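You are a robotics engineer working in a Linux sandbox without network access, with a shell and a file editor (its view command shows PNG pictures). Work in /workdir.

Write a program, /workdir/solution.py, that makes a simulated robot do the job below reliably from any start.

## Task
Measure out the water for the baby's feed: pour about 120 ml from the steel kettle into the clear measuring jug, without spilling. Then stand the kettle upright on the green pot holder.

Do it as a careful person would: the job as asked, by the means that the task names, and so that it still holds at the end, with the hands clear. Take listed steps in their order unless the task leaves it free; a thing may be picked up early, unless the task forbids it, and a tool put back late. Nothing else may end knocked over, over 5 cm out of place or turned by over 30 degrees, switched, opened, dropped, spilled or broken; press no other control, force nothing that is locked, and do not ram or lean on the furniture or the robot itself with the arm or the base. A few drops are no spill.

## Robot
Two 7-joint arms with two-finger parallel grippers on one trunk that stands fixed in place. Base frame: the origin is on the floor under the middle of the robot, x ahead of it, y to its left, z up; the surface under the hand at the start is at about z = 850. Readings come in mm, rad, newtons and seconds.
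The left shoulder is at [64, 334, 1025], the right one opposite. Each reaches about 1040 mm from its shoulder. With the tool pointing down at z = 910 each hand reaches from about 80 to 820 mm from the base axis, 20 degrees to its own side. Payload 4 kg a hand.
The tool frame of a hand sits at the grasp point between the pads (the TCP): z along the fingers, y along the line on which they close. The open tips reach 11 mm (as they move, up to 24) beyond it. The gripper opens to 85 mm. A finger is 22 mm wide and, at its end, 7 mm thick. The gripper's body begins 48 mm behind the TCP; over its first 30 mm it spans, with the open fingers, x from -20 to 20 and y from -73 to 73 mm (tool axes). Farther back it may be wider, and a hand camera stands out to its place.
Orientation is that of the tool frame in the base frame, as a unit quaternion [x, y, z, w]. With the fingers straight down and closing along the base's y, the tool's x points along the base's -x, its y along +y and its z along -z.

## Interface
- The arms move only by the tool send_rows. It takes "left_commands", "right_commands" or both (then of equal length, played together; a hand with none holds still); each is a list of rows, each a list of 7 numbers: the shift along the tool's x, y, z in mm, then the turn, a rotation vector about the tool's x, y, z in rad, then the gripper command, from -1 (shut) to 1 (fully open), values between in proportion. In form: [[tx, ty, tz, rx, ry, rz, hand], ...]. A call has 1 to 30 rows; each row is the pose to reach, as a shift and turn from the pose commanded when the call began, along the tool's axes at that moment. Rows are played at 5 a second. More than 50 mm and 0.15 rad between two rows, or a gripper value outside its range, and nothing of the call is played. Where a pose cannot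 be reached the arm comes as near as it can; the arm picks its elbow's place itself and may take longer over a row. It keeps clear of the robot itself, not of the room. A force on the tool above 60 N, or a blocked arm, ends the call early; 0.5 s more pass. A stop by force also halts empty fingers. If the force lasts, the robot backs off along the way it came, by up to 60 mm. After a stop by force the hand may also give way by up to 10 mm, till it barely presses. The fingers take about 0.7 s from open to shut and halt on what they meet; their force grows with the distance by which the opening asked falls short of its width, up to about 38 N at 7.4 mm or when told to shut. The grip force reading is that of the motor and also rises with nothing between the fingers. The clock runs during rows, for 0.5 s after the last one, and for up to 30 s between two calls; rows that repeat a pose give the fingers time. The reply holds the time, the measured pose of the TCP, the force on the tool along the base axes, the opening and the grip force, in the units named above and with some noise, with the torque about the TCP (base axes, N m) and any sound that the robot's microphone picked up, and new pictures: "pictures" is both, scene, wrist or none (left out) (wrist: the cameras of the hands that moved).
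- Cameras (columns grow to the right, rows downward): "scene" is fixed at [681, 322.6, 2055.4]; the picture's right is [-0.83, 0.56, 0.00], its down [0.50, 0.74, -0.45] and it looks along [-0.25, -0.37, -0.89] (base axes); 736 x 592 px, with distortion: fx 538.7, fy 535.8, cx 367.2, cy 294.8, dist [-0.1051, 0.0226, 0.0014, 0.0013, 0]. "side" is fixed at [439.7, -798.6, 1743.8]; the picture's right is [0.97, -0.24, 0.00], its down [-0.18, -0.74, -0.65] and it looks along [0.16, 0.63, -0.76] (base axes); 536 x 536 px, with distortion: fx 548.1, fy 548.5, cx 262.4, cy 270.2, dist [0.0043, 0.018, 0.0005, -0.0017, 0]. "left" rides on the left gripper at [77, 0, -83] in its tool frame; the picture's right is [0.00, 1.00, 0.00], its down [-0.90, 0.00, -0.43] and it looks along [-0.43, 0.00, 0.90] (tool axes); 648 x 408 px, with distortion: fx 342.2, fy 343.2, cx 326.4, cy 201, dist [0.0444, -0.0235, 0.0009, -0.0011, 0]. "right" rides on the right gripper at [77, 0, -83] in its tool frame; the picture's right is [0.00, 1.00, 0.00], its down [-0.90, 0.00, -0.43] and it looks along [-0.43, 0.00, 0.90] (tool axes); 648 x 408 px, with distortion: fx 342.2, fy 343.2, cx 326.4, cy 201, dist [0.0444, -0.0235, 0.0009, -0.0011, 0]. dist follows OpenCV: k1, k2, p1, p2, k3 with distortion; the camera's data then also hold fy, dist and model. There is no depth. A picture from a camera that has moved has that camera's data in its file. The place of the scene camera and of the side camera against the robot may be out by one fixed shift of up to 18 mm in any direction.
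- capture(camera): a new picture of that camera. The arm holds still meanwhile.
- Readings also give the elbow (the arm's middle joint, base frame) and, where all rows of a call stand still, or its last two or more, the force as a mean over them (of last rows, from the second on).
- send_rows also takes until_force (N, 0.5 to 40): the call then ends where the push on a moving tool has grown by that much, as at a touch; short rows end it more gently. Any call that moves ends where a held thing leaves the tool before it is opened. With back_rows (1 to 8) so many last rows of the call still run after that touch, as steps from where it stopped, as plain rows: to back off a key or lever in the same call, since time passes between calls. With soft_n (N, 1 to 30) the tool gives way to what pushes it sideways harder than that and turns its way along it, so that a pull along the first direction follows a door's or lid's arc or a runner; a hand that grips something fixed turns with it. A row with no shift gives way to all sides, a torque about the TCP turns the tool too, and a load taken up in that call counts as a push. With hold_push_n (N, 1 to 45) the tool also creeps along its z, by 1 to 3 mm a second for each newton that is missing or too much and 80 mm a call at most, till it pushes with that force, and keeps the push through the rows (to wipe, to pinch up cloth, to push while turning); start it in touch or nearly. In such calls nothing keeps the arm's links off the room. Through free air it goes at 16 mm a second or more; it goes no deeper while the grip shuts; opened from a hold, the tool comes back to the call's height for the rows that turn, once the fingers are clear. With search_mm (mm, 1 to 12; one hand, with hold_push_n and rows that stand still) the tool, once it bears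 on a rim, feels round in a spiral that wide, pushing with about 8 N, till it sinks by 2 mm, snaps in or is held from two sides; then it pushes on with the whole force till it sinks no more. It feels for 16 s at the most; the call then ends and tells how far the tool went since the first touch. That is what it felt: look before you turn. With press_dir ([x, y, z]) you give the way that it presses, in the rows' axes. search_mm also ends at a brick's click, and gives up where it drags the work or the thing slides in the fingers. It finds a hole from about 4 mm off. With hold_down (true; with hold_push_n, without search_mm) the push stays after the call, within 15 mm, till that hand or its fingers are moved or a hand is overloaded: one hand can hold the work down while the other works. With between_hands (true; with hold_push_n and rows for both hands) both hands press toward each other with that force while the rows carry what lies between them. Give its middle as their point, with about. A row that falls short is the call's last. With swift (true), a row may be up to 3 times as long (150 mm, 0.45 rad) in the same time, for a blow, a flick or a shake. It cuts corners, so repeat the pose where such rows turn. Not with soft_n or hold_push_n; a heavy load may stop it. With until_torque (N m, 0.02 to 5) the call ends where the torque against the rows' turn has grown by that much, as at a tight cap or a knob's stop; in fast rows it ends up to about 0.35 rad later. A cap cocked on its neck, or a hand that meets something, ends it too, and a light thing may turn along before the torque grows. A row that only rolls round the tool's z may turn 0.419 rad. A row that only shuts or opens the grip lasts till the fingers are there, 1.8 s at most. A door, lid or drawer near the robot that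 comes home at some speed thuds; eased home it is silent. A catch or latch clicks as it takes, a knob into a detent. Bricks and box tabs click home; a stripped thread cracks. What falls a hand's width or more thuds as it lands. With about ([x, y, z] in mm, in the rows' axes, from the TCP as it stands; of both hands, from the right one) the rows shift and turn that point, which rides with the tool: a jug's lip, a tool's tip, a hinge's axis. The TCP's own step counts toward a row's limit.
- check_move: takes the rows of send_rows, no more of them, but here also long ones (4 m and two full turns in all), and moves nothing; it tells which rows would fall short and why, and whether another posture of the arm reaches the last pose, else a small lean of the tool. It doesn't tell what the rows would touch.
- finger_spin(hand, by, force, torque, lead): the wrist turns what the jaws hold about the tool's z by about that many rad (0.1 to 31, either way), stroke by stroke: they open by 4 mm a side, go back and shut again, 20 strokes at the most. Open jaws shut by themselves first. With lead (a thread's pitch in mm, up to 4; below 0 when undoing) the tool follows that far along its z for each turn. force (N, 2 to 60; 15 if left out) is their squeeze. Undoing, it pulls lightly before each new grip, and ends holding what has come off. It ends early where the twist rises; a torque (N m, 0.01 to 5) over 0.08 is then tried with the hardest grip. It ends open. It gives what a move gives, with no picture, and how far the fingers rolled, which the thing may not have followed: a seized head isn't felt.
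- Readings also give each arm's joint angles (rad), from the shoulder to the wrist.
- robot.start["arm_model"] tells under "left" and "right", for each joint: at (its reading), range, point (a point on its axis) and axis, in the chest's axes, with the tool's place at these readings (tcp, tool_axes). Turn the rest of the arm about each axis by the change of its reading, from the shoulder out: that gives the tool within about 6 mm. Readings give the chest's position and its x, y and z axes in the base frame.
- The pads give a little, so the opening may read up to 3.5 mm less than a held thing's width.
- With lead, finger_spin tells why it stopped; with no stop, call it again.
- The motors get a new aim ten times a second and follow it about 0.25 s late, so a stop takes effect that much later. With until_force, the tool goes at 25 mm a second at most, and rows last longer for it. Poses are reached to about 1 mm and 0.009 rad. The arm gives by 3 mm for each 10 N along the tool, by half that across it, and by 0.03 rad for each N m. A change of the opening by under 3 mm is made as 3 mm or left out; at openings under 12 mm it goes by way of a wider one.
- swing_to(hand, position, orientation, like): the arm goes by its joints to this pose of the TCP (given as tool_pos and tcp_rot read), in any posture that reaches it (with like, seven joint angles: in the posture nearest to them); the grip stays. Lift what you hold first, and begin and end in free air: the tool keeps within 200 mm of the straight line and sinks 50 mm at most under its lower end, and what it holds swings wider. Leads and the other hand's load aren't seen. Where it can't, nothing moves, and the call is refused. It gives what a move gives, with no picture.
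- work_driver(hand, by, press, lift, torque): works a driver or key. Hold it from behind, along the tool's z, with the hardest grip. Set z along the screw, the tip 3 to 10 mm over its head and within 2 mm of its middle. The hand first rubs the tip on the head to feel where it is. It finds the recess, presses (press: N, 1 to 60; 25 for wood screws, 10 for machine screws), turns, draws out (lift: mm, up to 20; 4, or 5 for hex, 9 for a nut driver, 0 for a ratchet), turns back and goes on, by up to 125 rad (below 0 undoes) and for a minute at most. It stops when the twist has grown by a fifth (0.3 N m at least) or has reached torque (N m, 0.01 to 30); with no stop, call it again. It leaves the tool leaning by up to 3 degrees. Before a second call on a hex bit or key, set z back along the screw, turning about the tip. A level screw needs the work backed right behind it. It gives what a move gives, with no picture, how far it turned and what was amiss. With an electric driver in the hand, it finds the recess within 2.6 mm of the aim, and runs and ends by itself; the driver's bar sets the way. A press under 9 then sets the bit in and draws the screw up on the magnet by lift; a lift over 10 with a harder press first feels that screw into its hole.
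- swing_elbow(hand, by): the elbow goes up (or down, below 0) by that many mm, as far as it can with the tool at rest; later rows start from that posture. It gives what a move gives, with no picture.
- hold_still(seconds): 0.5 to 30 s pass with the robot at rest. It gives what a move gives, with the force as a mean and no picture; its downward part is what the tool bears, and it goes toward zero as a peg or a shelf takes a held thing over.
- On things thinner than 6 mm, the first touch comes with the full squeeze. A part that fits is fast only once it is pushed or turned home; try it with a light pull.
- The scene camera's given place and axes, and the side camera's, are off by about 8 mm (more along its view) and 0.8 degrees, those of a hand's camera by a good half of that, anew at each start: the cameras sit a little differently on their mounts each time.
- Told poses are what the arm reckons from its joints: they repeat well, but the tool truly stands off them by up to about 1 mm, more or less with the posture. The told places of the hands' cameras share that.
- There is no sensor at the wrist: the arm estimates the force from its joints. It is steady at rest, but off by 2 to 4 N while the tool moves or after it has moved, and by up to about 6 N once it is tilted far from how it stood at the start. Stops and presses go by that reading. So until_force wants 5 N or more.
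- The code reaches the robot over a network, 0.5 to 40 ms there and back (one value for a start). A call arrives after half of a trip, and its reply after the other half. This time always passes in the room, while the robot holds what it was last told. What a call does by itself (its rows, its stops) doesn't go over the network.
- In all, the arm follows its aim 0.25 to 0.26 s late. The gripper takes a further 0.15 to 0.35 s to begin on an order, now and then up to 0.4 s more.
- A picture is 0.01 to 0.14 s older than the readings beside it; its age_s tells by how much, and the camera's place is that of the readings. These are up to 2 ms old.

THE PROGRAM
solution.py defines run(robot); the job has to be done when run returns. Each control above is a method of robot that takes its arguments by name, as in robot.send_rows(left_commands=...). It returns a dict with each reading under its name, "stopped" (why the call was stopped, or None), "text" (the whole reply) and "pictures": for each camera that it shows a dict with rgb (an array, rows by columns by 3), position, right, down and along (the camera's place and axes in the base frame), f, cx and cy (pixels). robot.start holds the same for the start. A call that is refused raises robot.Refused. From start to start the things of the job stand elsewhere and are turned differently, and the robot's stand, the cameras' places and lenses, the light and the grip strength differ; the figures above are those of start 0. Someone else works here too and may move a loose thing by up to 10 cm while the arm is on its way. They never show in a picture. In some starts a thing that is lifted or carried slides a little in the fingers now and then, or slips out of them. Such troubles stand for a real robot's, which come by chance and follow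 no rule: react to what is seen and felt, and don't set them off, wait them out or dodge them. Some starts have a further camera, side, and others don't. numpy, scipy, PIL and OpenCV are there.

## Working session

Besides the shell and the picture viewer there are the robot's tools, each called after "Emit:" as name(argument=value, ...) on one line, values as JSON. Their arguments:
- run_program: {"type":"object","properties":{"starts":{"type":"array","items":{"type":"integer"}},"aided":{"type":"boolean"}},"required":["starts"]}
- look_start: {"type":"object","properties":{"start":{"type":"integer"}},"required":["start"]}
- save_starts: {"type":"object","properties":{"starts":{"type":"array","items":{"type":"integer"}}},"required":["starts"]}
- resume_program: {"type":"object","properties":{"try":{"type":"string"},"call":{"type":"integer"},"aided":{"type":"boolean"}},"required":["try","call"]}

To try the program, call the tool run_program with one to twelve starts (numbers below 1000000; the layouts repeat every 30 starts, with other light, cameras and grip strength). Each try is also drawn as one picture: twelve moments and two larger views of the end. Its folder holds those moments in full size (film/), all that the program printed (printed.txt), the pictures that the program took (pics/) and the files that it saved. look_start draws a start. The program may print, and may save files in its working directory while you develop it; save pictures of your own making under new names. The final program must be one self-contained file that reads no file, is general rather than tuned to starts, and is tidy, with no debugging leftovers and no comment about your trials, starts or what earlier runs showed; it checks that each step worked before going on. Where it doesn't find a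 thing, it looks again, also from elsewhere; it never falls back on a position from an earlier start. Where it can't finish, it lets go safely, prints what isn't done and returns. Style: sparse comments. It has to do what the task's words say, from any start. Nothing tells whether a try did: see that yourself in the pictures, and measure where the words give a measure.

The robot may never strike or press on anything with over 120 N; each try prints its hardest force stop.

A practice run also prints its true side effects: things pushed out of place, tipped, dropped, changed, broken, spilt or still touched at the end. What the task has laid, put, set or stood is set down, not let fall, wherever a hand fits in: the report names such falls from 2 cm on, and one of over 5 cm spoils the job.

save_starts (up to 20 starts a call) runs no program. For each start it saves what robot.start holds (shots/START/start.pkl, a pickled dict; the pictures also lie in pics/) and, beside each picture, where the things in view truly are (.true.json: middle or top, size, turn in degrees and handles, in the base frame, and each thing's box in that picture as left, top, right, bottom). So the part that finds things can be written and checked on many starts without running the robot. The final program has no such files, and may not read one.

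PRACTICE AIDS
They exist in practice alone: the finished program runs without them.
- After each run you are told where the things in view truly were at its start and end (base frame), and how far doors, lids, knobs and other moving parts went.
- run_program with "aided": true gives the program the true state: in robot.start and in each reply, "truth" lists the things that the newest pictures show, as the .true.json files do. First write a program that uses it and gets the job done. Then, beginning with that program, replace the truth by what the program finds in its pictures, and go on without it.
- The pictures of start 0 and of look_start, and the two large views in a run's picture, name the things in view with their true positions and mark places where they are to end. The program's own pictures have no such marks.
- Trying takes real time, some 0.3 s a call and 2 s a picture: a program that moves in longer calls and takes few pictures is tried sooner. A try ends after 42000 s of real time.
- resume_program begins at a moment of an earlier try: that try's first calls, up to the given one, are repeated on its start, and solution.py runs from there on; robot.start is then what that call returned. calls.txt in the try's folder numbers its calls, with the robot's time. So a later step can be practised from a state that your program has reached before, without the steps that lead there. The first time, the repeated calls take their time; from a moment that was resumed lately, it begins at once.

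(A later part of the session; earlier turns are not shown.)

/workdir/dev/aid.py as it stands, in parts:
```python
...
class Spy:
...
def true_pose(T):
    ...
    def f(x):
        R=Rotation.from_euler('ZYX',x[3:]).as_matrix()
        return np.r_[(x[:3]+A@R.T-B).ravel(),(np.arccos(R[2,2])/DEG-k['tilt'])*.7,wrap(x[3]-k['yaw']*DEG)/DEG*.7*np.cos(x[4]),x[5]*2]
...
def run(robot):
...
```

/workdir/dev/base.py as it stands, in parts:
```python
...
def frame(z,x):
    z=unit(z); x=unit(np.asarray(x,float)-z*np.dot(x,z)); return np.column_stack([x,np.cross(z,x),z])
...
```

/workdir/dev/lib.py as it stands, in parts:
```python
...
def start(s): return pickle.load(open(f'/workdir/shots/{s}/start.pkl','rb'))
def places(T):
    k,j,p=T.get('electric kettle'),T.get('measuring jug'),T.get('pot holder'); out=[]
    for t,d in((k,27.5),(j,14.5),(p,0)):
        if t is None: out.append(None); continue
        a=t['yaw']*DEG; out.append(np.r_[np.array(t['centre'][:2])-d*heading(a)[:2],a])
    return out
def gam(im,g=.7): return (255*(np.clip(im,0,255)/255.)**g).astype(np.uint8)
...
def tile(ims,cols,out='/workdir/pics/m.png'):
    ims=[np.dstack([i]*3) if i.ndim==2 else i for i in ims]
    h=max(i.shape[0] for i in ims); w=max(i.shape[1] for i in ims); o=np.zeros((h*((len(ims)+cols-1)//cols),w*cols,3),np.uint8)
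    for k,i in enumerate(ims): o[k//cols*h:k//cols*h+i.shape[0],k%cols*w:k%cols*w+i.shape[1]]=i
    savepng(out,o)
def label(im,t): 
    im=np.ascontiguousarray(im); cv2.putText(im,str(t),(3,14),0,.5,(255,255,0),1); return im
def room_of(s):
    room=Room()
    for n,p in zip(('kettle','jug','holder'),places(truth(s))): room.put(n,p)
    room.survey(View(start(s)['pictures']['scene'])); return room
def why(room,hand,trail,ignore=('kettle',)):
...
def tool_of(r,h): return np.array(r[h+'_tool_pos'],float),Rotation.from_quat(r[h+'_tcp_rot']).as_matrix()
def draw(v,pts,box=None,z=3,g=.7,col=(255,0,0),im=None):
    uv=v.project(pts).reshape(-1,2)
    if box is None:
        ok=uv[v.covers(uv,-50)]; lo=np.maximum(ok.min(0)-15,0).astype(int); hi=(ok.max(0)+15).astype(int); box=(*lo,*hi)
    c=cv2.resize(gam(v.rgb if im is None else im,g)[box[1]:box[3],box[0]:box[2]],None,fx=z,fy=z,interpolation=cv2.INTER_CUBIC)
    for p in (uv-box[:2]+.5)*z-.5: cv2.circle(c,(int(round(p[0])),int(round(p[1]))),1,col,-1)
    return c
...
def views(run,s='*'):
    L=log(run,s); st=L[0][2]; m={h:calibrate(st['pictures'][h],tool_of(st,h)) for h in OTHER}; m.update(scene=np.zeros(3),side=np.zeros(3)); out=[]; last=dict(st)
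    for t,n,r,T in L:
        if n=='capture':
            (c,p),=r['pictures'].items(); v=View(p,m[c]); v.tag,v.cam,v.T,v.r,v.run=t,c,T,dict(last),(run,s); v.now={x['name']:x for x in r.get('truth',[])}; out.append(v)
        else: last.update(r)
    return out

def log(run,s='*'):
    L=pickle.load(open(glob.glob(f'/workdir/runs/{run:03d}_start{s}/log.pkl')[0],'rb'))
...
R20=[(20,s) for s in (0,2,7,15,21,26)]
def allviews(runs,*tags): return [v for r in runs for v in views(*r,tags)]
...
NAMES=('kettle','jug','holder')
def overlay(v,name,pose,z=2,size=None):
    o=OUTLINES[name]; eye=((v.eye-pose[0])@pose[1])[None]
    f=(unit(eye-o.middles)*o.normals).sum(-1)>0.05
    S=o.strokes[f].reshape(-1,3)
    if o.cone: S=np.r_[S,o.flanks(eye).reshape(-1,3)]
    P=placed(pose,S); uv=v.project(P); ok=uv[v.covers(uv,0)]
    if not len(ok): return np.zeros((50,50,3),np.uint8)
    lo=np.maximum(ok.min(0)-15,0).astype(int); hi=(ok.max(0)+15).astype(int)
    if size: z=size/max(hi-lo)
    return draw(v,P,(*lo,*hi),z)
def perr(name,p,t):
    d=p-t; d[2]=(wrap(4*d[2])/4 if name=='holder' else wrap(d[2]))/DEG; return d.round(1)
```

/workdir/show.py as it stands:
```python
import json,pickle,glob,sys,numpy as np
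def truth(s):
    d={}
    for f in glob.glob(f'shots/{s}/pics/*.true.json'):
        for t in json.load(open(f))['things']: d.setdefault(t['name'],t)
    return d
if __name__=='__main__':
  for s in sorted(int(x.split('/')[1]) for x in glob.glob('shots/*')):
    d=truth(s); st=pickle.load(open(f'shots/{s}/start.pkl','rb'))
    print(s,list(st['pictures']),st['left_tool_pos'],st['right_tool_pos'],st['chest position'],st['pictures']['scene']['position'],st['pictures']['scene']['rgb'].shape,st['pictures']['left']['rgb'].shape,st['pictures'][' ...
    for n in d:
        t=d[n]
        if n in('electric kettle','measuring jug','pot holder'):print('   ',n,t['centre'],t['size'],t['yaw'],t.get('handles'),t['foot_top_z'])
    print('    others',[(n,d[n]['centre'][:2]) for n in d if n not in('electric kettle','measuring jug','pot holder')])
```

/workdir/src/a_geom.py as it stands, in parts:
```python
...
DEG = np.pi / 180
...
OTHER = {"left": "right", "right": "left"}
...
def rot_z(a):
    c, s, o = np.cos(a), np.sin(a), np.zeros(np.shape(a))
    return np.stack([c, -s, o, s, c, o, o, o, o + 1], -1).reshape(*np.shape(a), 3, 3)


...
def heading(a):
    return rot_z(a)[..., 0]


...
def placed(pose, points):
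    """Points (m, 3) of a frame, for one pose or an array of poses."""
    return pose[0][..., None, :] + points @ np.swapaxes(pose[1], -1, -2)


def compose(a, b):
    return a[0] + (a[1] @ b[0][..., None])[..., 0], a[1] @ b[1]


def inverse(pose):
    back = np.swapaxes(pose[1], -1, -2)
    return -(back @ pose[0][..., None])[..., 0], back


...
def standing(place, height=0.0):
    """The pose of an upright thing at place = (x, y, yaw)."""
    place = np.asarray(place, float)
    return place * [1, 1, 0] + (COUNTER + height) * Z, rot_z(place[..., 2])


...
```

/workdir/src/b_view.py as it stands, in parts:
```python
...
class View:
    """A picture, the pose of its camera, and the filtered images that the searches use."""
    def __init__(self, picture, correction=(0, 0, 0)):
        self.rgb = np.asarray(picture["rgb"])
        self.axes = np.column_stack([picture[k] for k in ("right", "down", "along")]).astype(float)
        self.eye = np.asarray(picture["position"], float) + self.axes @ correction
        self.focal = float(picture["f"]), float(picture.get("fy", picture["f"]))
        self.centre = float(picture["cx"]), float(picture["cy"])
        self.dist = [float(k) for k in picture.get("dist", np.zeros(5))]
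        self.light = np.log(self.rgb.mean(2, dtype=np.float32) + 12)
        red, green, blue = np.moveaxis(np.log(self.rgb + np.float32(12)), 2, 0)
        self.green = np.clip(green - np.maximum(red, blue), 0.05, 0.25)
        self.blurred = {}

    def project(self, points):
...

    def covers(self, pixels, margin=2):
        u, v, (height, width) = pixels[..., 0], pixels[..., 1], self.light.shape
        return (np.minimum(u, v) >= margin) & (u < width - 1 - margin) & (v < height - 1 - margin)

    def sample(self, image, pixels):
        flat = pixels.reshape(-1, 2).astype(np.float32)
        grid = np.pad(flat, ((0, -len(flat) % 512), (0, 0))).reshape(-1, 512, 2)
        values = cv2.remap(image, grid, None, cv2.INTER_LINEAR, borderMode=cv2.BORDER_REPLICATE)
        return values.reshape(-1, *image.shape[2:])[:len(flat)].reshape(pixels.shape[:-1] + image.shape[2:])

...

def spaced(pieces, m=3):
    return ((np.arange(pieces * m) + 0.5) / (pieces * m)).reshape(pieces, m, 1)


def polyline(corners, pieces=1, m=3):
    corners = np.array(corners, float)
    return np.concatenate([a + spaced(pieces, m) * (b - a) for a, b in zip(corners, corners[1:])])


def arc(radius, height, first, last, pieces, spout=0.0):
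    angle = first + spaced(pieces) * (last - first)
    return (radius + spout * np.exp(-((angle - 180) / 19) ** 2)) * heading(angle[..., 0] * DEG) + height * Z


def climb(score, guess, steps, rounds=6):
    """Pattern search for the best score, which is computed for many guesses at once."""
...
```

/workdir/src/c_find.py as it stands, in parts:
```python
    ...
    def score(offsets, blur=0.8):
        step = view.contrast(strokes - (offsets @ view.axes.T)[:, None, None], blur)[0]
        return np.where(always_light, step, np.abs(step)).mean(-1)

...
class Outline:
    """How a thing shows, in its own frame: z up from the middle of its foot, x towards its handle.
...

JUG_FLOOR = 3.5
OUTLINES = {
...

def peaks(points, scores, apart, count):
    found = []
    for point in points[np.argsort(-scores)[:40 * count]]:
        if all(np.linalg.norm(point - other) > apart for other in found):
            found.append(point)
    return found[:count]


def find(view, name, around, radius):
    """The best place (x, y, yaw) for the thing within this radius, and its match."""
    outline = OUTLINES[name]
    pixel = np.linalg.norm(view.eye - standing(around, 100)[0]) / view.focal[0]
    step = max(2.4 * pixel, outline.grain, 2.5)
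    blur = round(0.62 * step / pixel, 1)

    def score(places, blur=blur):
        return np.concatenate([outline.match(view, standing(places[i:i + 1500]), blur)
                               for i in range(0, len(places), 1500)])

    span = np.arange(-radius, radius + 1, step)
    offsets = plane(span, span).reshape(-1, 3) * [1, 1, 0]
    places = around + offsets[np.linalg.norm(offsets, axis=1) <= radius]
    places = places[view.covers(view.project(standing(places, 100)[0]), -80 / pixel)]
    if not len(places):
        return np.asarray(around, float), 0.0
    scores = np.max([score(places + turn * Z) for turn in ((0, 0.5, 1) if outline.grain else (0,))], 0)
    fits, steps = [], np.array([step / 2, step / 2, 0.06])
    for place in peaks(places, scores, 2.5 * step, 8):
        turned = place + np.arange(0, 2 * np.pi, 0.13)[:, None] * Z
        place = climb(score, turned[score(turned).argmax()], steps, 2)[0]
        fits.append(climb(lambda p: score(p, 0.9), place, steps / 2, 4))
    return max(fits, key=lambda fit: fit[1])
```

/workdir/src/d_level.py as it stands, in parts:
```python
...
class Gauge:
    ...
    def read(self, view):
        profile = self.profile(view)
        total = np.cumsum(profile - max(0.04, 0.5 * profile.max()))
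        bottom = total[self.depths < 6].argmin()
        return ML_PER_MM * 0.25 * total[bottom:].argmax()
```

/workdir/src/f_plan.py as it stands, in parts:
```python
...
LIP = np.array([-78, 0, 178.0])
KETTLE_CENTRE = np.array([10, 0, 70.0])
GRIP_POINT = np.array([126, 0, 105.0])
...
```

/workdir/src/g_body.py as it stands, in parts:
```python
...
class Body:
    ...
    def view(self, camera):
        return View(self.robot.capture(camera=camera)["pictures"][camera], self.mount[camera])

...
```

```bash
cd /workdir; export OMP_NUM_THREADS=1; python - <<'E'
s=open('src/c_find.py').read()
a=s.index('JUG_FLOOR = 3.5'); b=s.index('def peaks')
s=s[:a]+'''JUG_FLOOR = 4.5
OUTLINES = {
    "kettle": Outline([
        (arc(47, 185, 29, 331, 12), 0, 1.5, "top"),
        (polyline([(41.5, -22.5, 185), (37.5, -8, 185), (37.5, 8, 185), (41.5, 22.5, 185)]), 0, 1.5, "top"),
        (polyline([(-57, 27, 178), (-82, 0, 178), (-57, -27, 178)]), 0, 1, "top"),
        (polyline([(-13, 21, 185), (-13, -21, 185), (-32, -21, 185), (-32, 21, 185), (-13, 21, 185)]), 0.5, 0, "top"),
        (arc(85.5, 12, 14, 346, 12), 1, 0, "wall"),
        (arc(58.5, 163.5, 337, 207, 4), 1, 0, "wall"), (arc(58.5, 163.5, 153, 23, 4), 1, 0, "wall"),
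        (polyline([(84, -18.5, 14), (61, -21, 163)], 3), 1, 0, "wall"),
        (polyline([(61, 21, 163), (84, 18.5, 14)], 3), 1, 0, "wall")], ((84, 15), (60, 160)), 0.3),
    "jug": Outline([
        (arc(59, 145, 0, 140, 6), 0, 1, "top"), (arc(59, 145, 220, 360, 6), 0, 1, "top"),
        (arc(59, 145, 140, 220, 6, 11.5), 0, 1, "top"),
        (arc(48.5, 5.5, 0, 360, 10), 0.7, 0, "top"), (arc(45.5, JUG_FLOOR, 0, 360, 10), 0, 0.5, "top"),
        (polyline([(62, -12, 137), (90, -12, 135)]), 1, 0, "top"),
        (polyline([(90, 12, 135), (62, 12, 137)]), 1, 0, "top")], ((47, 10), (57, 135)), 0.08),
    "holder": Outline([
        (polyline([(-70, -91, 8), (70, -91, 8)], 4) @ rot_z(turn).T, 1, 0, "top")
        for turn in np.arange(4) * np.pi / 2], None, 0.08, "green", 14)}


'''+s[b:]
a=s.index('    fits, steps = [], np')
s=s[:a]+'''    fits, steps = [], np.array([step / 3, step / 3, 0.04])
    for place in peaks(places, scores, 2.5 * step, 8):
        for sharpness in (blur, 1.2, 0.9):
            turned = place + np.arange(0, 2 * np.pi, 0.1)[:, None] * Z
            place, match = climb(lambda p: score(p, sharpness), turned[score(turned, sharpness).argmax()], steps, 3)
        fits.append((place, match))
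    return max(fits, key=lambda fit: fit[1])
'''
open('src/c_find.py','w').write(s)
s=open('src/b_view.py').read()
s=s.replace('''        self.blurred = {}
''','''        self.blurred, self.open = {}, np.pad(np.ones(np.subtract(self.light.shape, 4), np.uint8), 2)
''')
a=s.index('    def covers'); b=s.index('    def sample')
s=s[:a]+'''    def covers(self, pixels):
        return self.sample(self.open, pixels) > 0

    def mask_fingers(self, tool, gap):
        for side in (1, -1):
            for part in finger_parts(gap):
                pixels = self.project(placed(tool, part * [1, side, 1]))
                cv2.fillConvexPoly(self.open, cv2.convexHull(pixels[pixels[:, 0] > -999].astype(np.int32)), 0)

'''+s[b:]
s=s.replace('''def spaced(''','''def finger_parts(gap):
    """The corners of a finger's pad and of its linkage, in the tool's frame."""
    tip = 24 - 13 * (gap / 85) ** 2
    pad = np.array(list(product((-12, 12), (gap / 2 - 1, gap / 2 + 9), (tip - 40, tip))))
    links = np.array(list(product((-19, 19), (gap / 2 - 3, gap / 2 + 24), (tip - 42,))))
    return pad, np.concatenate([links, np.array(list(product((-19, 19), (8, 62), (-52,))))])


def spaced(''')
open('src/b_view.py','w').write(s)
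s=open('src/c_find.py').read()
s=s.replace('''    places = places[view.covers(view.project(standing(places, 100)[0]), -80 / pixel)]
''','''    places = places[np.any([view.covers(view.project(standing(places, h)[0])) for h in (0, 90, 180)], 0) | (radius < 200)]
''')
open('src/c_find.py','w').write(s)
s=open('dev/lib.py').read()
s=s.replace("v.now={x['name']:x for x in r.get('truth',[])}; out.append(v)\n        else: last.update(r)\n    return out\nR20","v.now={x['name']:x for x in r.get('truth',[])}; out.append(v)\n            if c in OTHER: v.mask_fingers(tool_of(last,c),last[c+'_finger_gap'])\n        else: last.update(r)\n    return out\nR20")
s=s.replace("ok=uv[v.covers(uv,-50)]","ok=uv[v.covers(uv)]").replace("ok=uv[v.covers(uv,0)]","ok=uv[v.covers(uv)]")
s=s.replace("a=t['yaw']*DEG; out.append(np.r_[np.array(t['centre'][:2])-d*heading(a)[:2],a])","a=t['yaw']*DEG; out.append(np.r_[np.array(t['centre'][:2])-(d*heading(a)[:2] if d else 9.5*heading(a+np.pi/2)[:2]),a])")
open('dev/lib.py','w').write(s)
E
cat > /tmp/a.py <<'E'
exec(open('/workdir/dev/lib.py').read())
ims=[]; rng=np.random.default_rng(0)
for tag,name in (('kettle','kettle'),('hover','kettle'),('pre','kettle'),('left','kettle'),('jug','jug'),('watch','jug'),('holder','holder'),('above','holder')):
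  for v in allviews(R20,tag):
    if v.cam=='scene': continue
    t=places(v.T)[NAMES.index(name)]; t0=time.time()
    if tag=='left' and v.T['electric kettle']['centre'][2]>952: continue
    g=t+rng.normal(0,1,3)*((30,30,1) if tag!='pre' else (4,4,.05))
    p,m=find(v,name,g,130 if tag!='pre' else 15)
    print(tag,v.run,perr(name,p,t),'%.2f'%m,'%.1fs'%(time.time()-t0))
for v in allviews(R20[:2],'hover','pre','lifted'):
    im=gam(v.rgb); im[v.open==0,0]+=50; ims.append(im)
tile(ims[:9],3)
E
python /tmp/a.py
```

```text
kettle (20, 0) [ 0.4  0.5 -0.7] 0.88 0.2s
kettle (20, 2) [ 0.8  2.4 -0.1] 0.83 0.2s
kettle (20, 7) [ 2.1 -1.3  0.4] 0.74 0.2s
kettle (20, 15) [-0.9  1.5  0.1] 0.73 0.2s
kettle (20, 21) [0.4 4.2 0.2] 0.87 0.2s
kettle (20, 26) [1.7 0.2 0.8] 0.65 0.2s
hover (20, 0) [ 0.1 -0.8 -0.5] 0.84 0.2s
hover (20, 0) [-1.1  1.9  1. ] 0.53 0.2s
hover (20, 2) [-1.2 -1.3 -0.8] 0.40 0.3s
hover (20, 2) [ 0.5  0.2 -0.7] 0.56 0.2s
hover (20, 7) [7.2 4.3 0.6] 0.49 0.2s
hover (20, 7) [2.8 0.2 0.7] 0.42 0.2s
hover (20, 7) [1.  2.8 0. ] 0.52 0.2s
hover (20, 15) [0.4 1.4 0. ] 0.43 0.2s
hover (20, 21) [-2.3  2.2  0.1] 0.66 0.2s
hover (20, 21) [-3.4 -3.3  0.4] 0.58 0.2s
hover (20, 26) [-0.2  2.7  0.8] 0.55 0.2s
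pre (20, 0) [-1.7  0.2 -0.4] 0.39 0.1s
pre (20, 0) [-0.2 11.4  0.7] 0.28 0.1s
pre (20, 2) [ -0.8 -12.4  -9.5] 0.15 0.1s
pre (20, 2) [ 1.8 -2.  -0.7] 0.36 0.1s
pre (20, 7) [ 2.6 -1.4  3.1] 0.37 0.1s
pre (20, 7) [15.9  4.   3.5] 0.17 0.1s
pre (20, 7) [14.5 15.6  6.5] 0.15 0.1s
pre (20, 15) [14.4 -4.1  9.8] 0.15 0.1s
pre (20, 21) [-3.4  1.5  0.2] 0.30 0.1s
pre (20, 21) [ -3.8 -13.9   0.7] 0.27 0.1s
pre (20, 26) [ 3.9 -0.1  0.3] 0.22 0.1s
left (20, 0) [-0.6 -1.1  0.5] 0.84 0.2s
left (20, 2) [ 3.   3.  -0.2] 0.44 0.2s
left (20, 7) [6.6 6.4 0.4] 0.44 0.2s
left (20, 7) [-11.9  31.7  41.2] 0.14 0.2s
left (20, 21) [-2.9 -0.7  0.5] 0.70 0.2s
jug (20, 0) [ 0.2 -1.1  0.9] 0.77 0.2s
jug (20, 2) [ 1.  -2.1  0.6] 0.77 0.2s
jug (20, 7) [-1.7 -2.2  2. ] 0.57 0.2s
jug (20, 15) [-2.7  0.9 -1.2] 0.62 0.2s
jug (20, 21) [-1.6 -1.5 -0.1] 0.77 0.2s
jug (20, 26) [0.4 2.6 0.4] 0.62 0.2s
watch (20, 0) [ 1.2  0.5 -0.1] 0.43 0.2s
watch (20, 2) [ 1.3 -0.3  0.7] 0.49 0.2s
watch (20, 7) [ 0.3 -3.4 -1.1] 0.80 0.2s
watch (20, 15) [-1.  -1.6 -2.8] 0.71 0.2s
watch (20, 21) [ 1.4 -0.9  0.7] 0.50 0.2s
holder (20, 0) [3.3 1.8 0.9] 0.88 0.1s
holder (20, 2) [ 3.9 -2.8 -0.7] 0.73 0.1s
holder (20, 7) [-0.3  1.4 -0.3] 0.69 0.1s
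holder (20, 15) [-3.  -4.5 -0.7] 0.83 0.1s
holder (20, 21) [-0.3  0.4  0.4] 0.70 0.1s
holder (20, 26) [0.9 2.2 0.4] 0.82 0.1s
above (20, 0) [1.3 7.8 0.9] 0.90 0.1s
above (20, 2) [-1.8 -9.  -1.6] 0.82 0.1s
above (20, 15) [ 0.4  1.  -1. ] 0.89 0.1s
above (20, 21) [-0.1 -7.3  0.4] 0.89 0.1s
```

View /workdir/pics/m.png

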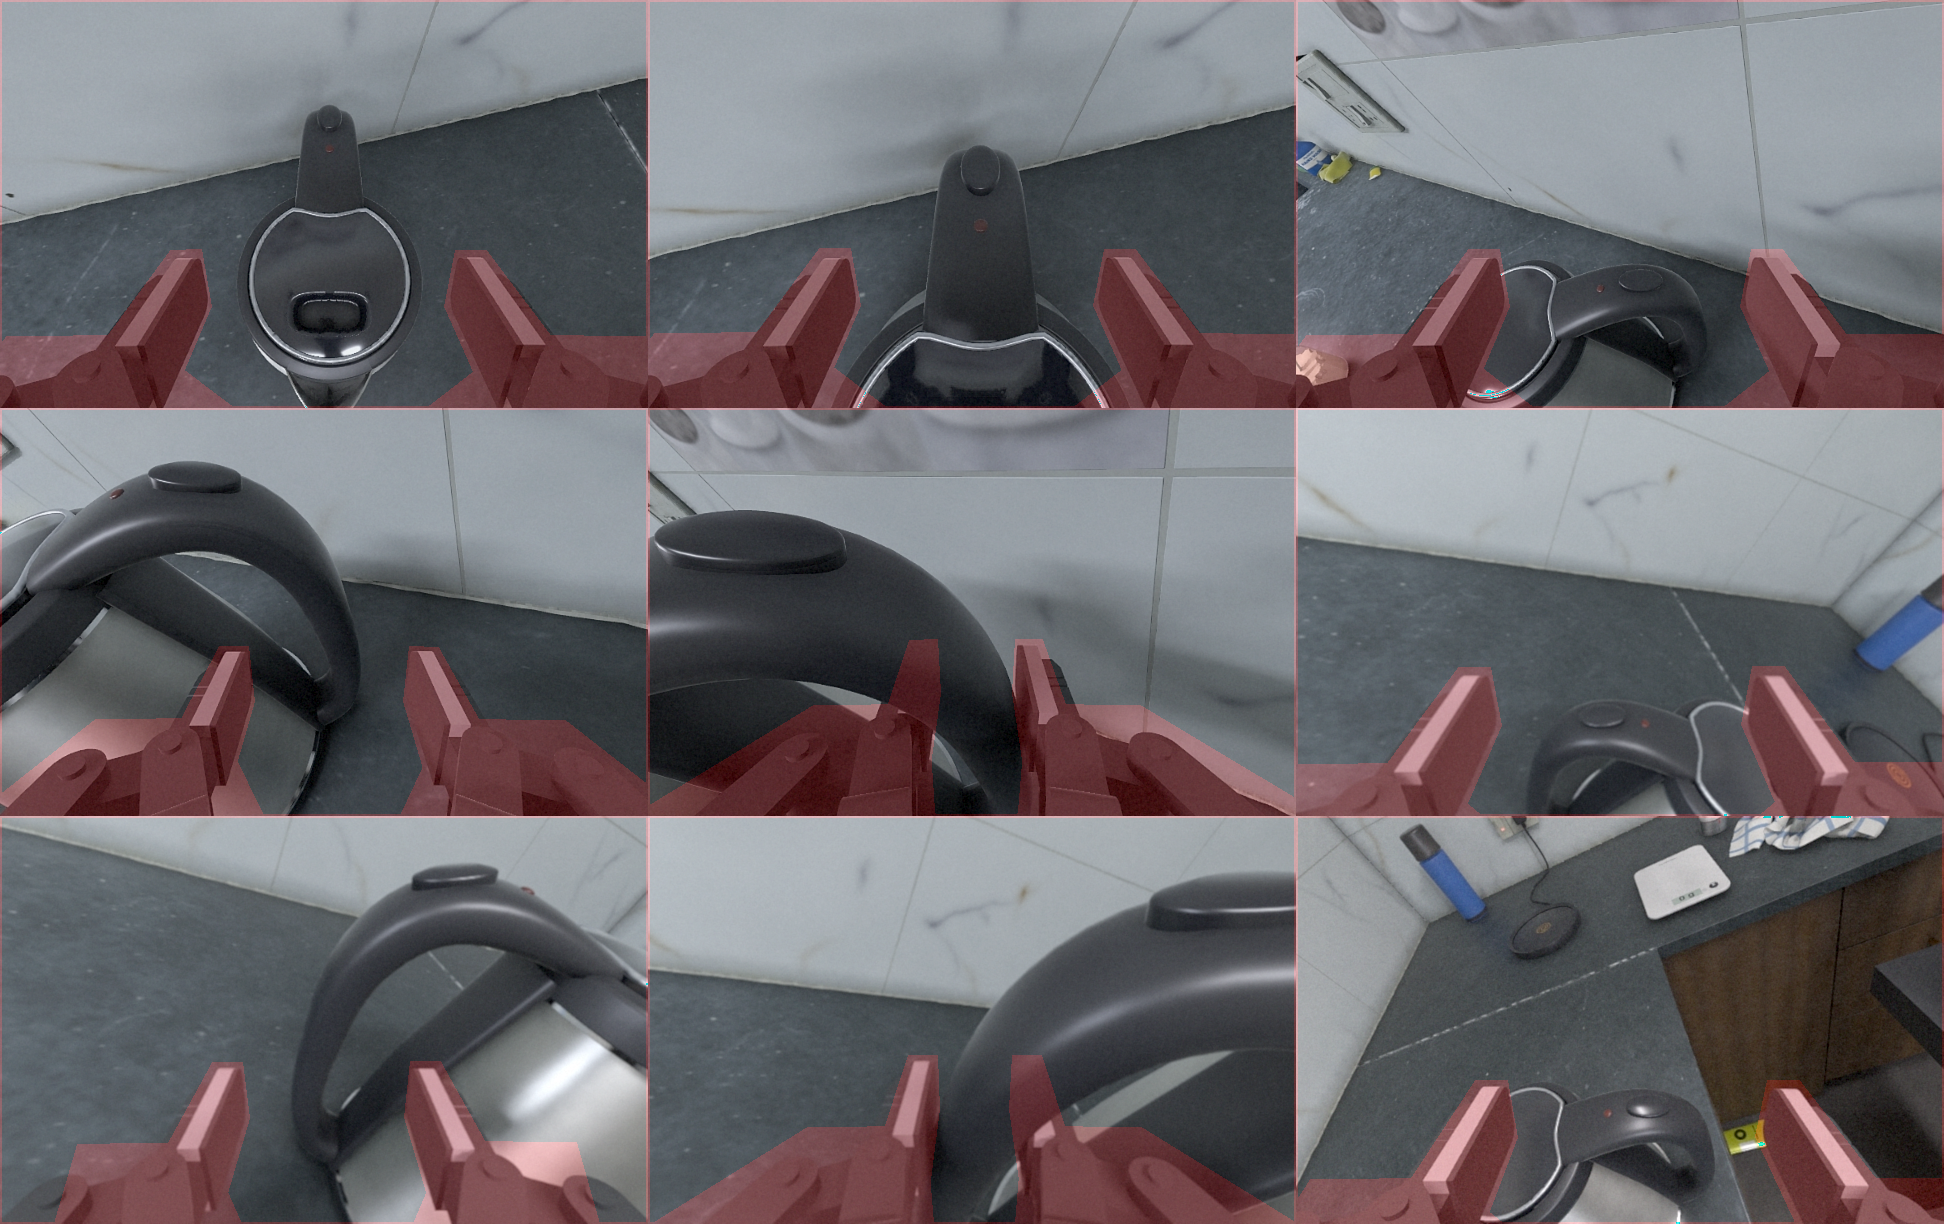

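```bash
cd /workdir; export OMP_NUM_THREADS=1; cat > /tmp/a.py <<'E'
exec(open('/workdir/dev/lib.py').read())
src=open('/workdir/src/c_find.py').read(); exec(src[src.index('def find('):].replace('def find(','def find_all(').replace('return max(fits, key=lambda fit: fit[1])','return sorted(fits,key=lambda f:-f[1])'))
import os
for s in range(int(sys.argv[1]),30,2):
    v=View(start(s)['pictures']['scene']); T=places(truth(s)); out=''; t0=time.time()
    for name,t in zip(NAMES,T):
        F=find_all(v,name,np.array([350.,0,0]),950); p,m=F[0]
        good=[f[1] for f in F if np.linalg.norm((f[0]-t)[:2])<50]; bad=[f[1] for f in F if np.linalg.norm((f[0]-t)[:2])>=50]
        out+=' | %s %.2f/%.2f'%(perr(name,p,t).round().astype(int),max(good+[0]),max(bad+[0]))
    print(s,out,'%.1fs'%(time.time()-t0),flush=True)
E
python /tmp/a.py 0 > /tmp/o0 & python /tmp/a.py 1 > /tmp/o1; wait; cat /tmp/o0 /tmp/o1 | sort -n
```

```text
0  | [-6 17  0] 0.77/0.19 | [-1 16  2] 0.59/0.25 | [-6 16  1] 0.95/0.00 2.8s
1  | [-9  8  0] 0.82/0.19 | [-10  10  -3] 0.58/0.35 | [-2 11  0] 0.94/0.00 1.9s
2  | [-9  4 -1] 0.81/0.21 | [-11  13   2] 0.87/0.25 | [-9 17  0] 0.83/0.00 3.0s
3  | [  0 -15   2] 0.79/0.23 | [ -4 -16   0] 0.70/0.34 | [-11 -16   0] 0.93/0.00 2.5s
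4  | [-19  -7  -2] 0.79/0.31 | [-18  -5   1] 0.71/0.30 | [-21  -8   0] 0.88/0.00 3.1s
5  | [  1 -11   0] 0.76/0.29 | [-3 -5  1] 0.76/0.32 | [ 0 -4 -1] 0.85/0.00 2.8s
6  | [ 2 15 -1] 0.70/0.24 | [-906  398  -41] 0.00/0.36 | [ 8 19 -1] 0.96/0.00 2.8s
7  | [-19   3   2] 0.75/0.23 | [-25   2   2] 0.69/0.32 | [-27   5   0] 0.94/0.00 1.8s
8  | [21 -8  4] 0.84/0.33 | [  9 -12   5] 0.62/0.33 | [ 0 -6  2] 0.84/0.00 2.2s
9  | [ 1 -6  1] 0.84/0.24 | [-5  3  0] 0.72/0.38 | [-6 16  0] 0.67/0.00 3.2s
10  | [-32 830 -91] 0.00/0.26 | [-2  1  1] 0.71/0.32 | [-2  1 -1] 0.88/0.00 3.1s
11  | [13 -5 -1] 0.81/0.22 | [14  0  0] 0.78/0.33 | [18  5  0] 0.89/0.00 3.1s
12  | [-12   0   0] 0.81/0.24 | [ -13    4 -177] 0.48/0.44 | [-8  4  0] 0.91/0.00 2.0s
13  | [ 9 35  2] 0.78/0.22 | [-1 33  3] 0.84/0.27 | [-12  50   2] 0.00/0.38 2.9s
14  | [-16  31   2] 0.83/0.26 | [-27  27  -1] 0.73/0.32 | [-33  40  -1] 0.00/0.37 2.4s
15  | [ 425 1464    4] 0.00/0.19 | [  4 -14  -2] 0.66/0.35 | [  6 -20  -1] 0.95/0.00 1.6s
16  | [-1 29  0] 0.83/0.28 | [-768  -43 -167] 0.00/0.33 | [ 3 28 -1] 0.90/0.00 2.4s
17  | [-11  18   0] 0.82/0.24 | [-14  24  -2] 0.78/0.30 | [-7 34 -1] 0.77/0.00 2.8s
18  | [-10  -4  -1] 0.54/0.20 | [-9 -9 -1] 0.49/0.29 | [ -6 -15  -1] 0.96/0.00 2.8s
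19  | [17  0  0] 0.78/0.23 | [16  1  1] 0.85/0.28 | [15  5  1] 0.95/0.00 2.1s
20  | [ 6 16  0] 0.73/0.21 | [ 5 14  0] 0.73/0.28 | [ 2 16  0] 0.90/0.00 2.9s
21  | [-16  24  -1] 0.83/0.23 | [-21  27   0] 0.77/0.28 | [-23  36   0] 0.80/0.00 3.0s
22  | [  8 -27   2] 0.77/0.19 | [  5 -23   1] 0.65/0.30 | [ -1 -22   1] 0.88/0.00 2.7s
23  | [-4 -5  1] 0.82/0.28 | [-7  1 -2] 0.82/0.29 | [-4  8  0] 0.68/0.00 2.6s
24  | [ 22 -11   1] 0.86/0.25 | [-409 -402   64] 0.00/0.25 | [ 17 -11   0] 0.94/0.00 2.9s
25  | [-18   5   0] 0.77/0.24 | [-18   6   0] 0.88/0.28 | [-20   1   0] 0.94/0.00 2.1s
26  | [ -2 -33   0] 0.88/0.23 | [ -3 -26  -1] 0.76/0.31 | [  0 -27   0] 0.85/0.00 2.8s
27  | [ 0 -9  0] 0.78/0.25 | [ -4  -7 135] 0.68/0.32 | [ -1 -10   0] 0.94/0.00 2.1s
28  | [ 4 -7  1] 0.92/0.32 | [-4  4  0] 0.68/0.32 | [-7 12  0] 0.65/0.00 2.7s
29  | [11 -4  1] 0.87/0.22 | [8 0 0] 0.83/0.28 | [10  0 -1] 0.94/0.00 2.4s
```

```bash
cd /workdir; export OMP_NUM_THREADS=1; cat >> src/c_find.py <<'E'


def track(view, expected):
    """The pose of the held kettle, which may have slid and turned in the jaws, and its match."""
    spread, random = np.r_[5, 9, 11, np.array([6, 7, 7]) * DEG], np.random.default_rng(0)
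    pixel = np.linalg.norm(view.eye - placed(expected, KETTLE_CENTRE[None])[0]) / view.focal[0]

    def poses(changes):
        turn = Rotation.from_rotvec(changes[:, 3:] * spread[3:]).as_matrix()
        return compose(expected, (GRIP_POINT + changes[:, :3] * spread[:3] - turn @ GRIP_POINT, turn))

    def score(changes, blur):
        match = OUTLINES["kettle"].match(view, poses(changes), round(max(blur / pixel, 0.9), 1))
        return match - 0.004 * (changes ** 2).sum(1)

    fits = []
    for width in (0.4, 0.8, 1.2, 1.2):
        changes = random.normal(0, width, (2500, 6))
        for blur in (5, 4, 3, 2.5, 2, 2, 1.5, 1.5, 1, 1, 1, 1):
            best = changes[np.argsort(-score(changes, blur))[:30]]
            changes = np.concatenate([best, random.multivariate_normal(best[:10].mean(0), 1.3 * np.cov(best.T), 500)])
        fits.append((score(best[:1], 1)[0], best[:1]))
    match, change = max(fits, key=lambda fit: fit[0])
    return tuple(part[0] for part in poses(change)), match
E
cat >> dev/lib.py <<'E'
def posediff(e,t):
    d=compose(inverse(e),t); P=np.array([LIP,[0,0,0],GRIP_POINT])
    w=placed(d,P)-P
    return 'rot %s lip %s foot %s grip %s'%((Rotation.from_matrix(d[1]).as_rotvec()/DEG).round().astype(int),*w.round().astype(int))
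E
cat > /tmp/a.py <<'E'
exec(open('/workdir/dev/lib.py').read())
ims=[]; rng=np.random.default_rng(1)
for v in allviews(R20,'above','touch','end','dry','poured'):
    if 'kettle lid' not in v.now: continue
    t=true_pose(v.now)
    for k in range(2):
        c=rng.normal(0,1,6)*np.r_[4,9,11,np.array([6,7,7])*DEG]; R=Rotation.from_rotvec(c[3:]).as_matrix()
        e=compose(t,(GRIP_POINT+c[:3]-R@GRIP_POINT,R)); t0=time.time()
        p,m=track(v,e)
        print(v.run,v.tag,v.cam,posediff(t,e)[:36],'->',posediff(t,p),'%.2f %.1fs'%(m,time.time()-t0))
    ims.append(label(overlay(v,'kettle',p,size=300),f'{v.tag} {v.run[1]} {m:.2f}'))
for s,i in ((6,1),(10,0),(15,0),(16,1),(24,1),(13,2),(14,2)):
    v=View(start(s)['pictures']['scene']); ims.append(label(overlay(v,NAMES[i],standing(places(truth(s))[i]),size=300),f'{s} {NAMES[i]}'))
tile(ims[-28:],7)
E
python /tmp/a.py
```

```text
(20, 0) dry left rot [-8  6  3] lip [11  8 26] foot [ -> rot [-6 -1  3] lip [ 3  0 -3] foot [  8 -14  -1] grip [5 2 2] 0.15 0.6s
(20, 0) dry left rot [2 0 4] lip [ -1 -11   4] foot [ -> rot [-1 -1  3] lip [-1 -2  0] foot [1 0 1] grip [-1  9  3] 0.15 0.5s
(20, 0) poured left rot [ 4  0 -2] lip [-3  1 -4] foot [ -> rot [ 7 -5  4] lip [ -9 -28 -35] foot [  5  -1 -26] grip [ -5  -5 -16] 0.09 0.5s
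(20, 0) poured left rot [-2  9  7] lip [ 12 -24  32] foo -> rot [ 7 -5  4] lip [ -9 -28 -35] foot [  5  -2 -26] grip [ -5  -5 -15] 0.07 0.5s
(20, 0) above left rot [-3  1  2] lip [ -9 -19   3] foo -> rot [ -2  -1 -13] lip [-2 29  2] foot [-3  5  4] grip [ -7 -21   5] 0.38 0.5s
(20, 0) above left rot [12  5  5] lip [ 16 -43   8] foo -> rot [ 2  3 -2] lip [17 -4  1] foot [ 8  0 -3] grip [ 13  -8 -10] 0.36 0.4s
(20, 0) above scene rot [ 1 -9 -5] lip [-10   2 -29] foo -> rot [ 0 -2  0] lip [-7  6 -6] foot [-2  7 -4] grip [-5  7  0] 0.79 0.4s
(20, 0) above scene rot [ 1  0 -4] lip [0 3 0] foot [0 0 -> rot [ 0 -2  0] lip [-7  6 -7] foot [-2  7 -5] grip [-5  7 -1] 0.81 0.4s
(20, 0) touch left rot [-5  5 -4] lip [10 27 21] foot [ -> rot [3 1 5] lip [  6 -13   1] foot [3 4 1] grip [ 4  9 -1] 0.54 0.4s
(20, 0) touch left rot [ 0 -9 -2] lip [ -5  -2 -22] foo -> rot [ 3  1 -3] lip [7 0 3] foot [2 4 1] grip [ 5 -7 -2] 0.55 0.5s
(20, 0) end left rot [-7  1 -3] lip [ 3 23 -7] foot [ -> rot [1 0 1] lip [ 5 -3  2] foot [4 1 2] grip [4 3 1] 0.56 0.4s
(20, 0) end left rot [ 2  9 -2] lip [14 12 12] foot [ -> rot [11  4  8] lip [ 21 -37 -10] foot [  5   8 -11] grip [ 12   6 -20] 0.41 0.4s
(20, 2) dry left rot [  5  -2 -10] lip [-3 37 -4] foo -> rot [ 4 -1 -7] lip [-5 25 -4] foot [-1 28 -2] grip [-5  6  1] 0.11 0.5s
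(20, 2) dry left rot [  1 -11  -8] lip [ -9  25 -33]  -> rot [ -4 -15  -9] lip [ -8  30 -54] foot [ 32   1 -27] grip [ 1 -7  2] 0.08 0.5s
(20, 2) poured left rot [0 3 3] lip [ 8 -5  4] foot [-2  -> rot [-1 -1  2] lip [ -3  -2 -20] foot [ -1  -2 -20] grip [ -3   4 -18] 0.11 0.5s
(20, 2) poured left rot [ -2   7 -16] lip [22 59 23] foo -> rot [ -2  -1 -17] lip [  2  58 -23] foot [  0  30 -22] grip [ -6  -3 -20] 0.08 0.5s
(20, 2) above scene rot [ 2 -5  6] lip [ -4 -24 -33] foo -> rot [0 0 0] lip [ 8 -6  3] foot [ 7 -6  2] grip [ 8 -5  2] 0.82 0.4s
(20, 2) above scene rot [  2  -6 -11] lip [-4 42 -8] foo -> rot [0 0 0] lip [ 8 -7  6] foot [ 8 -7  6] grip [ 8 -6  7] 0.81 0.4s
(20, 2) touch scene rot [ 1 -1  6] lip [  7 -23 -13] foo -> rot [0 0 1] lip [ 9 -8  1] foot [ 9 -7  1] grip [ 9 -4  1] 0.84 0.5s
(20, 2) touch scene rot [ 3 -7  5] lip [ -7 -20 -35] foo -> rot [-1  1  1] lip [ 9 -7 -5] foot [ 6 -9 -6] grip [ 8 -4 -9] 0.83 0.4s
(20, 2) above right rot [ 4 18 -7] lip [39  3 32] foot [ -> rot [ 2  5 -5] lip [10  5 10] foot [-5  6  4] grip [  2 -10  -7] 0.40 0.5s
(20, 2) above right rot [-3 -2  4] lip [ -8  -4 -18] foo -> rot [ 2  3 -3] lip [7 5 6] foot [-1  6  2] grip [ 3 -4 -3] 0.44 0.5s
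(20, 2) above scene rot [-5 -2 -7] lip [ -3  32 -11] foo -> rot [0 0 0] lip [ -1 -18  14] foot [ -1 -20  14] grip [ -1 -19  14] 0.71 0.4s
(20, 2) above scene rot [9 0 0] lip [  0 -20 -14] foot [ -> rot [0 0 0] lip [ -1 -18  13] foot [ -1 -20  13] grip [ -1 -20  13] 0.71 0.4s
(20, 2) touch right rot [ 3  2 -8] lip [ 6 21  5] foot [ -> rot [ 0 -4 -3] lip [-5  4 -3] foot [6 1 2] grip [-1 -6 10] 0.48 0.4s
(20, 2) touch right rot [-5 -3 11] lip [  3 -40 -20] foo -> rot [ 0 -4 -3] lip [-6  4 -4] foot [6 1 2] grip [-1 -6 10] 0.45 0.4s
(20, 2) end right rot [ 0  6 -2] lip [ 5  7 -2] foot [ -> rot [ 2 -4 -3] lip [-11   0  -8] foot [ 2  2 -2] grip [-6 -7  6] 0.46 0.4s
(20, 2) end right rot [ 4 14  1] lip [ 21 -10  54] foo -> rot [ 0 -5 -3] lip [-10   5  -7] foot [4 2 0] grip [-5 -5 10] 0.47 0.4s
(20, 7) dry left rot [1 0 1] lip [-3 -6 -2] foot [-2  -> rot [-3  4 -2] lip [ 4  7 10] foot [-9 -6  6] grip [-1 -4 -3] 0.28 0.5s
(20, 7) dry left rot [-7  4  9] lip [  1 -15  11] foo -> rot [-3  4  8] lip [ 2 -7 13] foot [-11  -5   8] grip [-5 17 -2] 0.27 0.5s
(20, 7) poured left rot [17  6 -8] lip [11  4 12] foot [ -> rot [-1  0 -3] lip [2 2 3] foot [ 2 -5  3] grip [ 2 -9  3] 0.21 0.4s
(20, 7) poured left rot [ 1 -3  9] lip [ -4 -31 -29] foo -> rot [-1  0  4] lip [-1 -7  3] foot [ 0 -4  3] grip [-1  6  4] 0.24 0.5s
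(20, 7) above scene rot [-10   8   1] lip [ 15 -14  27]  -> rot [-1  1  0] lip [ -4 -21  10] foot [ -6 -25   9] grip [ -5 -22   7] 0.72 0.4s
(20, 7) above scene rot [12 -7  3] lip [ -5 -31  -9] foo -> rot [-1  0  1] lip [  0 -19  17] foot [  1 -23  17] grip [  0 -19  18] 0.71 0.4s
(20, 7) touch scene rot [11 -7 -2] lip [-10  -5 -39] foo -> rot [ 0 -1  2] lip [ -7 -28   3] foot [ -4 -24   4] grip [ -6 -21   6] 0.67 0.4s
(20, 7) touch scene rot [-3 -1 -8] lip [ 3 28 -7] foot [ -> rot [-1 -1  1] lip [ -3 -26  11] foot [ -1 -26  12] grip [ -2 -21  13] 0.70 0.4s
(20, 7) above scene rot [ 0 -2  5] lip [ -3 -21 -11] foo -> rot [ 0 -1  3] lip [ -8 -26  12] foot [ -5 -23  14] grip [ -7 -15  16] 0.65 0.4s
(20, 7) above scene rot [-3 -9  4] lip [-10 -11 -39] foo -> rot [ 0 -1  3] lip [ -9 -25  11] foot [ -5 -22  13] grip [ -8 -15  15] 0.64 0.4s
(20, 7) above scene rot [  2  -3 -14] lip [-2 41 -5] foo -> rot [ 0 -1  3] lip [ -9 -25  11] foot [ -6 -22  12] grip [ -8 -15  14] 0.65 0.4s
(20, 7) above scene rot [ 5 -5 -8] lip [ -2  26 -32] foo -> rot [ 0 -1  3] lip [ -9 -25  10] foot [ -6 -22  12] grip [ -8 -15  14] 0.62 0.4s
(20, 7) touch scene rot [-10  13  -4] lip [22 28 43] foo -> rot [-1 -1  2] lip [ -6 -27  16] foot [ -4 -27  17] grip [ -6 -20  18] 0.60 0.4s
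(20, 7) touch scene rot [ 2 -2  0] lip [ -9   5 -12] foo -> rot [-1  0  3] lip [-10 -26  11] foot [ -9 -25  12] grip [-10 -17  12] 0.62 0.4s
(20, 7) end scene rot [-3 -6  1] lip [ -6  -6 -15] foo -> rot [-1  0  3] lip [ -8 -27  14] foot [ -7 -25  15] grip [ -8 -18  16] 0.69 0.4s
(20, 7) end scene rot [  4 -12  -7] lip [ -8  21 -54]  -> rot [0 0 2] lip [-11 -25  11] foot [-11 -23  11] grip [-11 -17  11] 0.66 0.4s
(20, 15) dry left rot [ 0  6 -6] lip [11 10 22] foot [ -> rot [-1 -1 -7] lip [ 1  8 -1] foot [ 4 -6  2] grip [  1 -20   5] 0.17 0.5s
(20, 15) dry left rot [19 -5 -5] lip [ -8   1 -45] foo -> rot [19  7 -9] lip [10  4  6] foot [-7 52  6] grip [  0   1 -18] 0.11 0.5s
(20, 15) poured left rot [ 4  6 -3] lip [12  5  1] foot [ -> rot [1 3 3] lip [ 11 -13   2] foot [ 2 -6 -1] grip [ 7  1 -8] 0.16 0.5s
(20, 15) poured left rot [ 3  1 -5] lip [ 1 18 -5] foot [ -> rot [1 1 3] lip [ -1 -10   0] foot [-3 -3  0] grip [-2  0 -2] 0.17 0.5s
(20, 15) above left rot [6 1 5] lip [ -3 -29  -7] foot [ -> rot [-1  1  0] lip [1 3 3] foot [-1 -1  2] grip [0 2 1] 0.29 0.5s
(20, 15) above left rot [ 4 12 -2] lip [21  3 34] foot [ -> rot [-2  0  0] lip [1 5 2] foot [1 0 2] grip [1 2 1] 0.29 0.5s
(20, 15) above scene rot [-4  1 -2] lip [-1 11 -2] foot [ -> rot [0 0 0] lip [ 3 14 -2] foot [ 2 13 -2] grip [ 3 13 -3] 0.66 0.4s
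(20, 15) above scene rot [ 6 -2 10] lip [  7 -43  -6] foo -> rot [0 0 0] lip [ 5 13  1] foot [ 5 14  1] grip [ 5 14  2] 0.66 0.4s
(20, 15) touch left rot [ -1 -10   0] lip [-12  -6 -40]  -> rot [-8  3 -9] lip [11 40 -8] foot [ 0  2 -9] grip [  4  -4 -14] 0.40 0.5s
(20, 15) touch left rot [-4 -6 -3] lip [-13  26 -24] foo -> rot [-8  3  1] lip [10 27 -7] foot [ 1  1 -9] grip [  6  19 -17] 0.41 0.4s
(20, 15) end left rot [-1 -4  7] lip [ -4 -32 -23] foo -> rot [ 0  1 -4] lip [-1  6  4] foot [-3  1  3] grip [-2 -7  1] 0.46 0.4s
(20, 15) end left rot [-8  4  0] lip [11 12 20] foot [ -> rot [-11   3  -9] lip [ 13  41 -11] foot [  0  -4 -11] grip [  5  -5 -17] 0.46 0.4s
(20, 21) dry right rot [ 2 -8  4] lip [ -5  -2 -53] foo -> rot [ 0  4 11] lip [ 16 -18   0] foot [ 3 -5 -5] grip [  7  20 -13] 0.17 0.4s
(20, 21) dry right rot [ 4  1 -6] lip [-4 10  5] foot [ -> rot [-5 -4 -7] lip [-3 19 -6] foot [ 8 -6  1] grip [  0 -11  10] 0.18 0.4s
(20, 21) poured right rot [-10   6   3] lip [ 6 12 20] foo -> rot [ 1  3 -5] lip [ 2 37  2] foot [-6 34 -1] grip [-2 22 -7] 0.15 0.4s
(20, 21) poured right rot [-6  4 -3] lip [10 18 22] foot [ -> rot [-1 -1  0] lip [ 2 -5  1] foot [ 5 -8  2] grip [ 3 -5  3] 0.16 0.4s
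(20, 21) above right rot [0 0 8] lip [  5 -20  -7] foot [ -> rot [-1  1 10] lip [  9 -18  -1] foot [ 5 -7 -3] grip [ 5 15 -5] 0.32 0.4s
(20, 21) above right rot [  4  15 -12] lip [32 21 56] foo -> rot [ 0  0 -7] lip [ 4  6 -1] foot [ 3 -4 -1] grip [  2 -18  -1] 0.30 0.4s
(20, 21) above scene rot [-7  4  7] lip [ 4 -3 -1] foot [ -> rot [1 0 1] lip [ 4 34 20] foot [ 3 36 20] grip [ 4 37 19] 0.80 0.4s
(20, 21) above scene rot [9 0 7] lip [ -1 -31  -2] foot [ -> rot [1 0 1] lip [ 3 34 21] foot [ 2 36 21] grip [ 3 37 20] 0.80 0.4s
(20, 21) touch right rot [ 7  4 -5] lip [ 3  7 14] foot [ -> rot [ 1  7 -3] lip [16 -5  3] foot [-7 -5 -5] grip [  5 -13 -22] 0.46 0.5s
(20, 21) touch right rot [ -2  -1 -12] lip [ 6 51 -7] foo -> rot [ 1  8 -3] lip [17 -5  3] foot [-7 -5 -5] grip [  5 -13 -23] 0.45 0.5s
(20, 21) end right rot [  4 -10  -4] lip [ -8  12 -44]  -> rot [-1  1  4] lip [ 3 -9  2] foot [-1 -7  0] grip [ 1  3 -3] 0.51 0.5s
(20, 21) end right rot [3 7 3] lip [8 4 5] foot [-13  1 -> rot [ 1 12  7] lip [ 27 -14   3] foot [-11  -5  -9] grip [  7  11 -37] 0.40 0.5s
```

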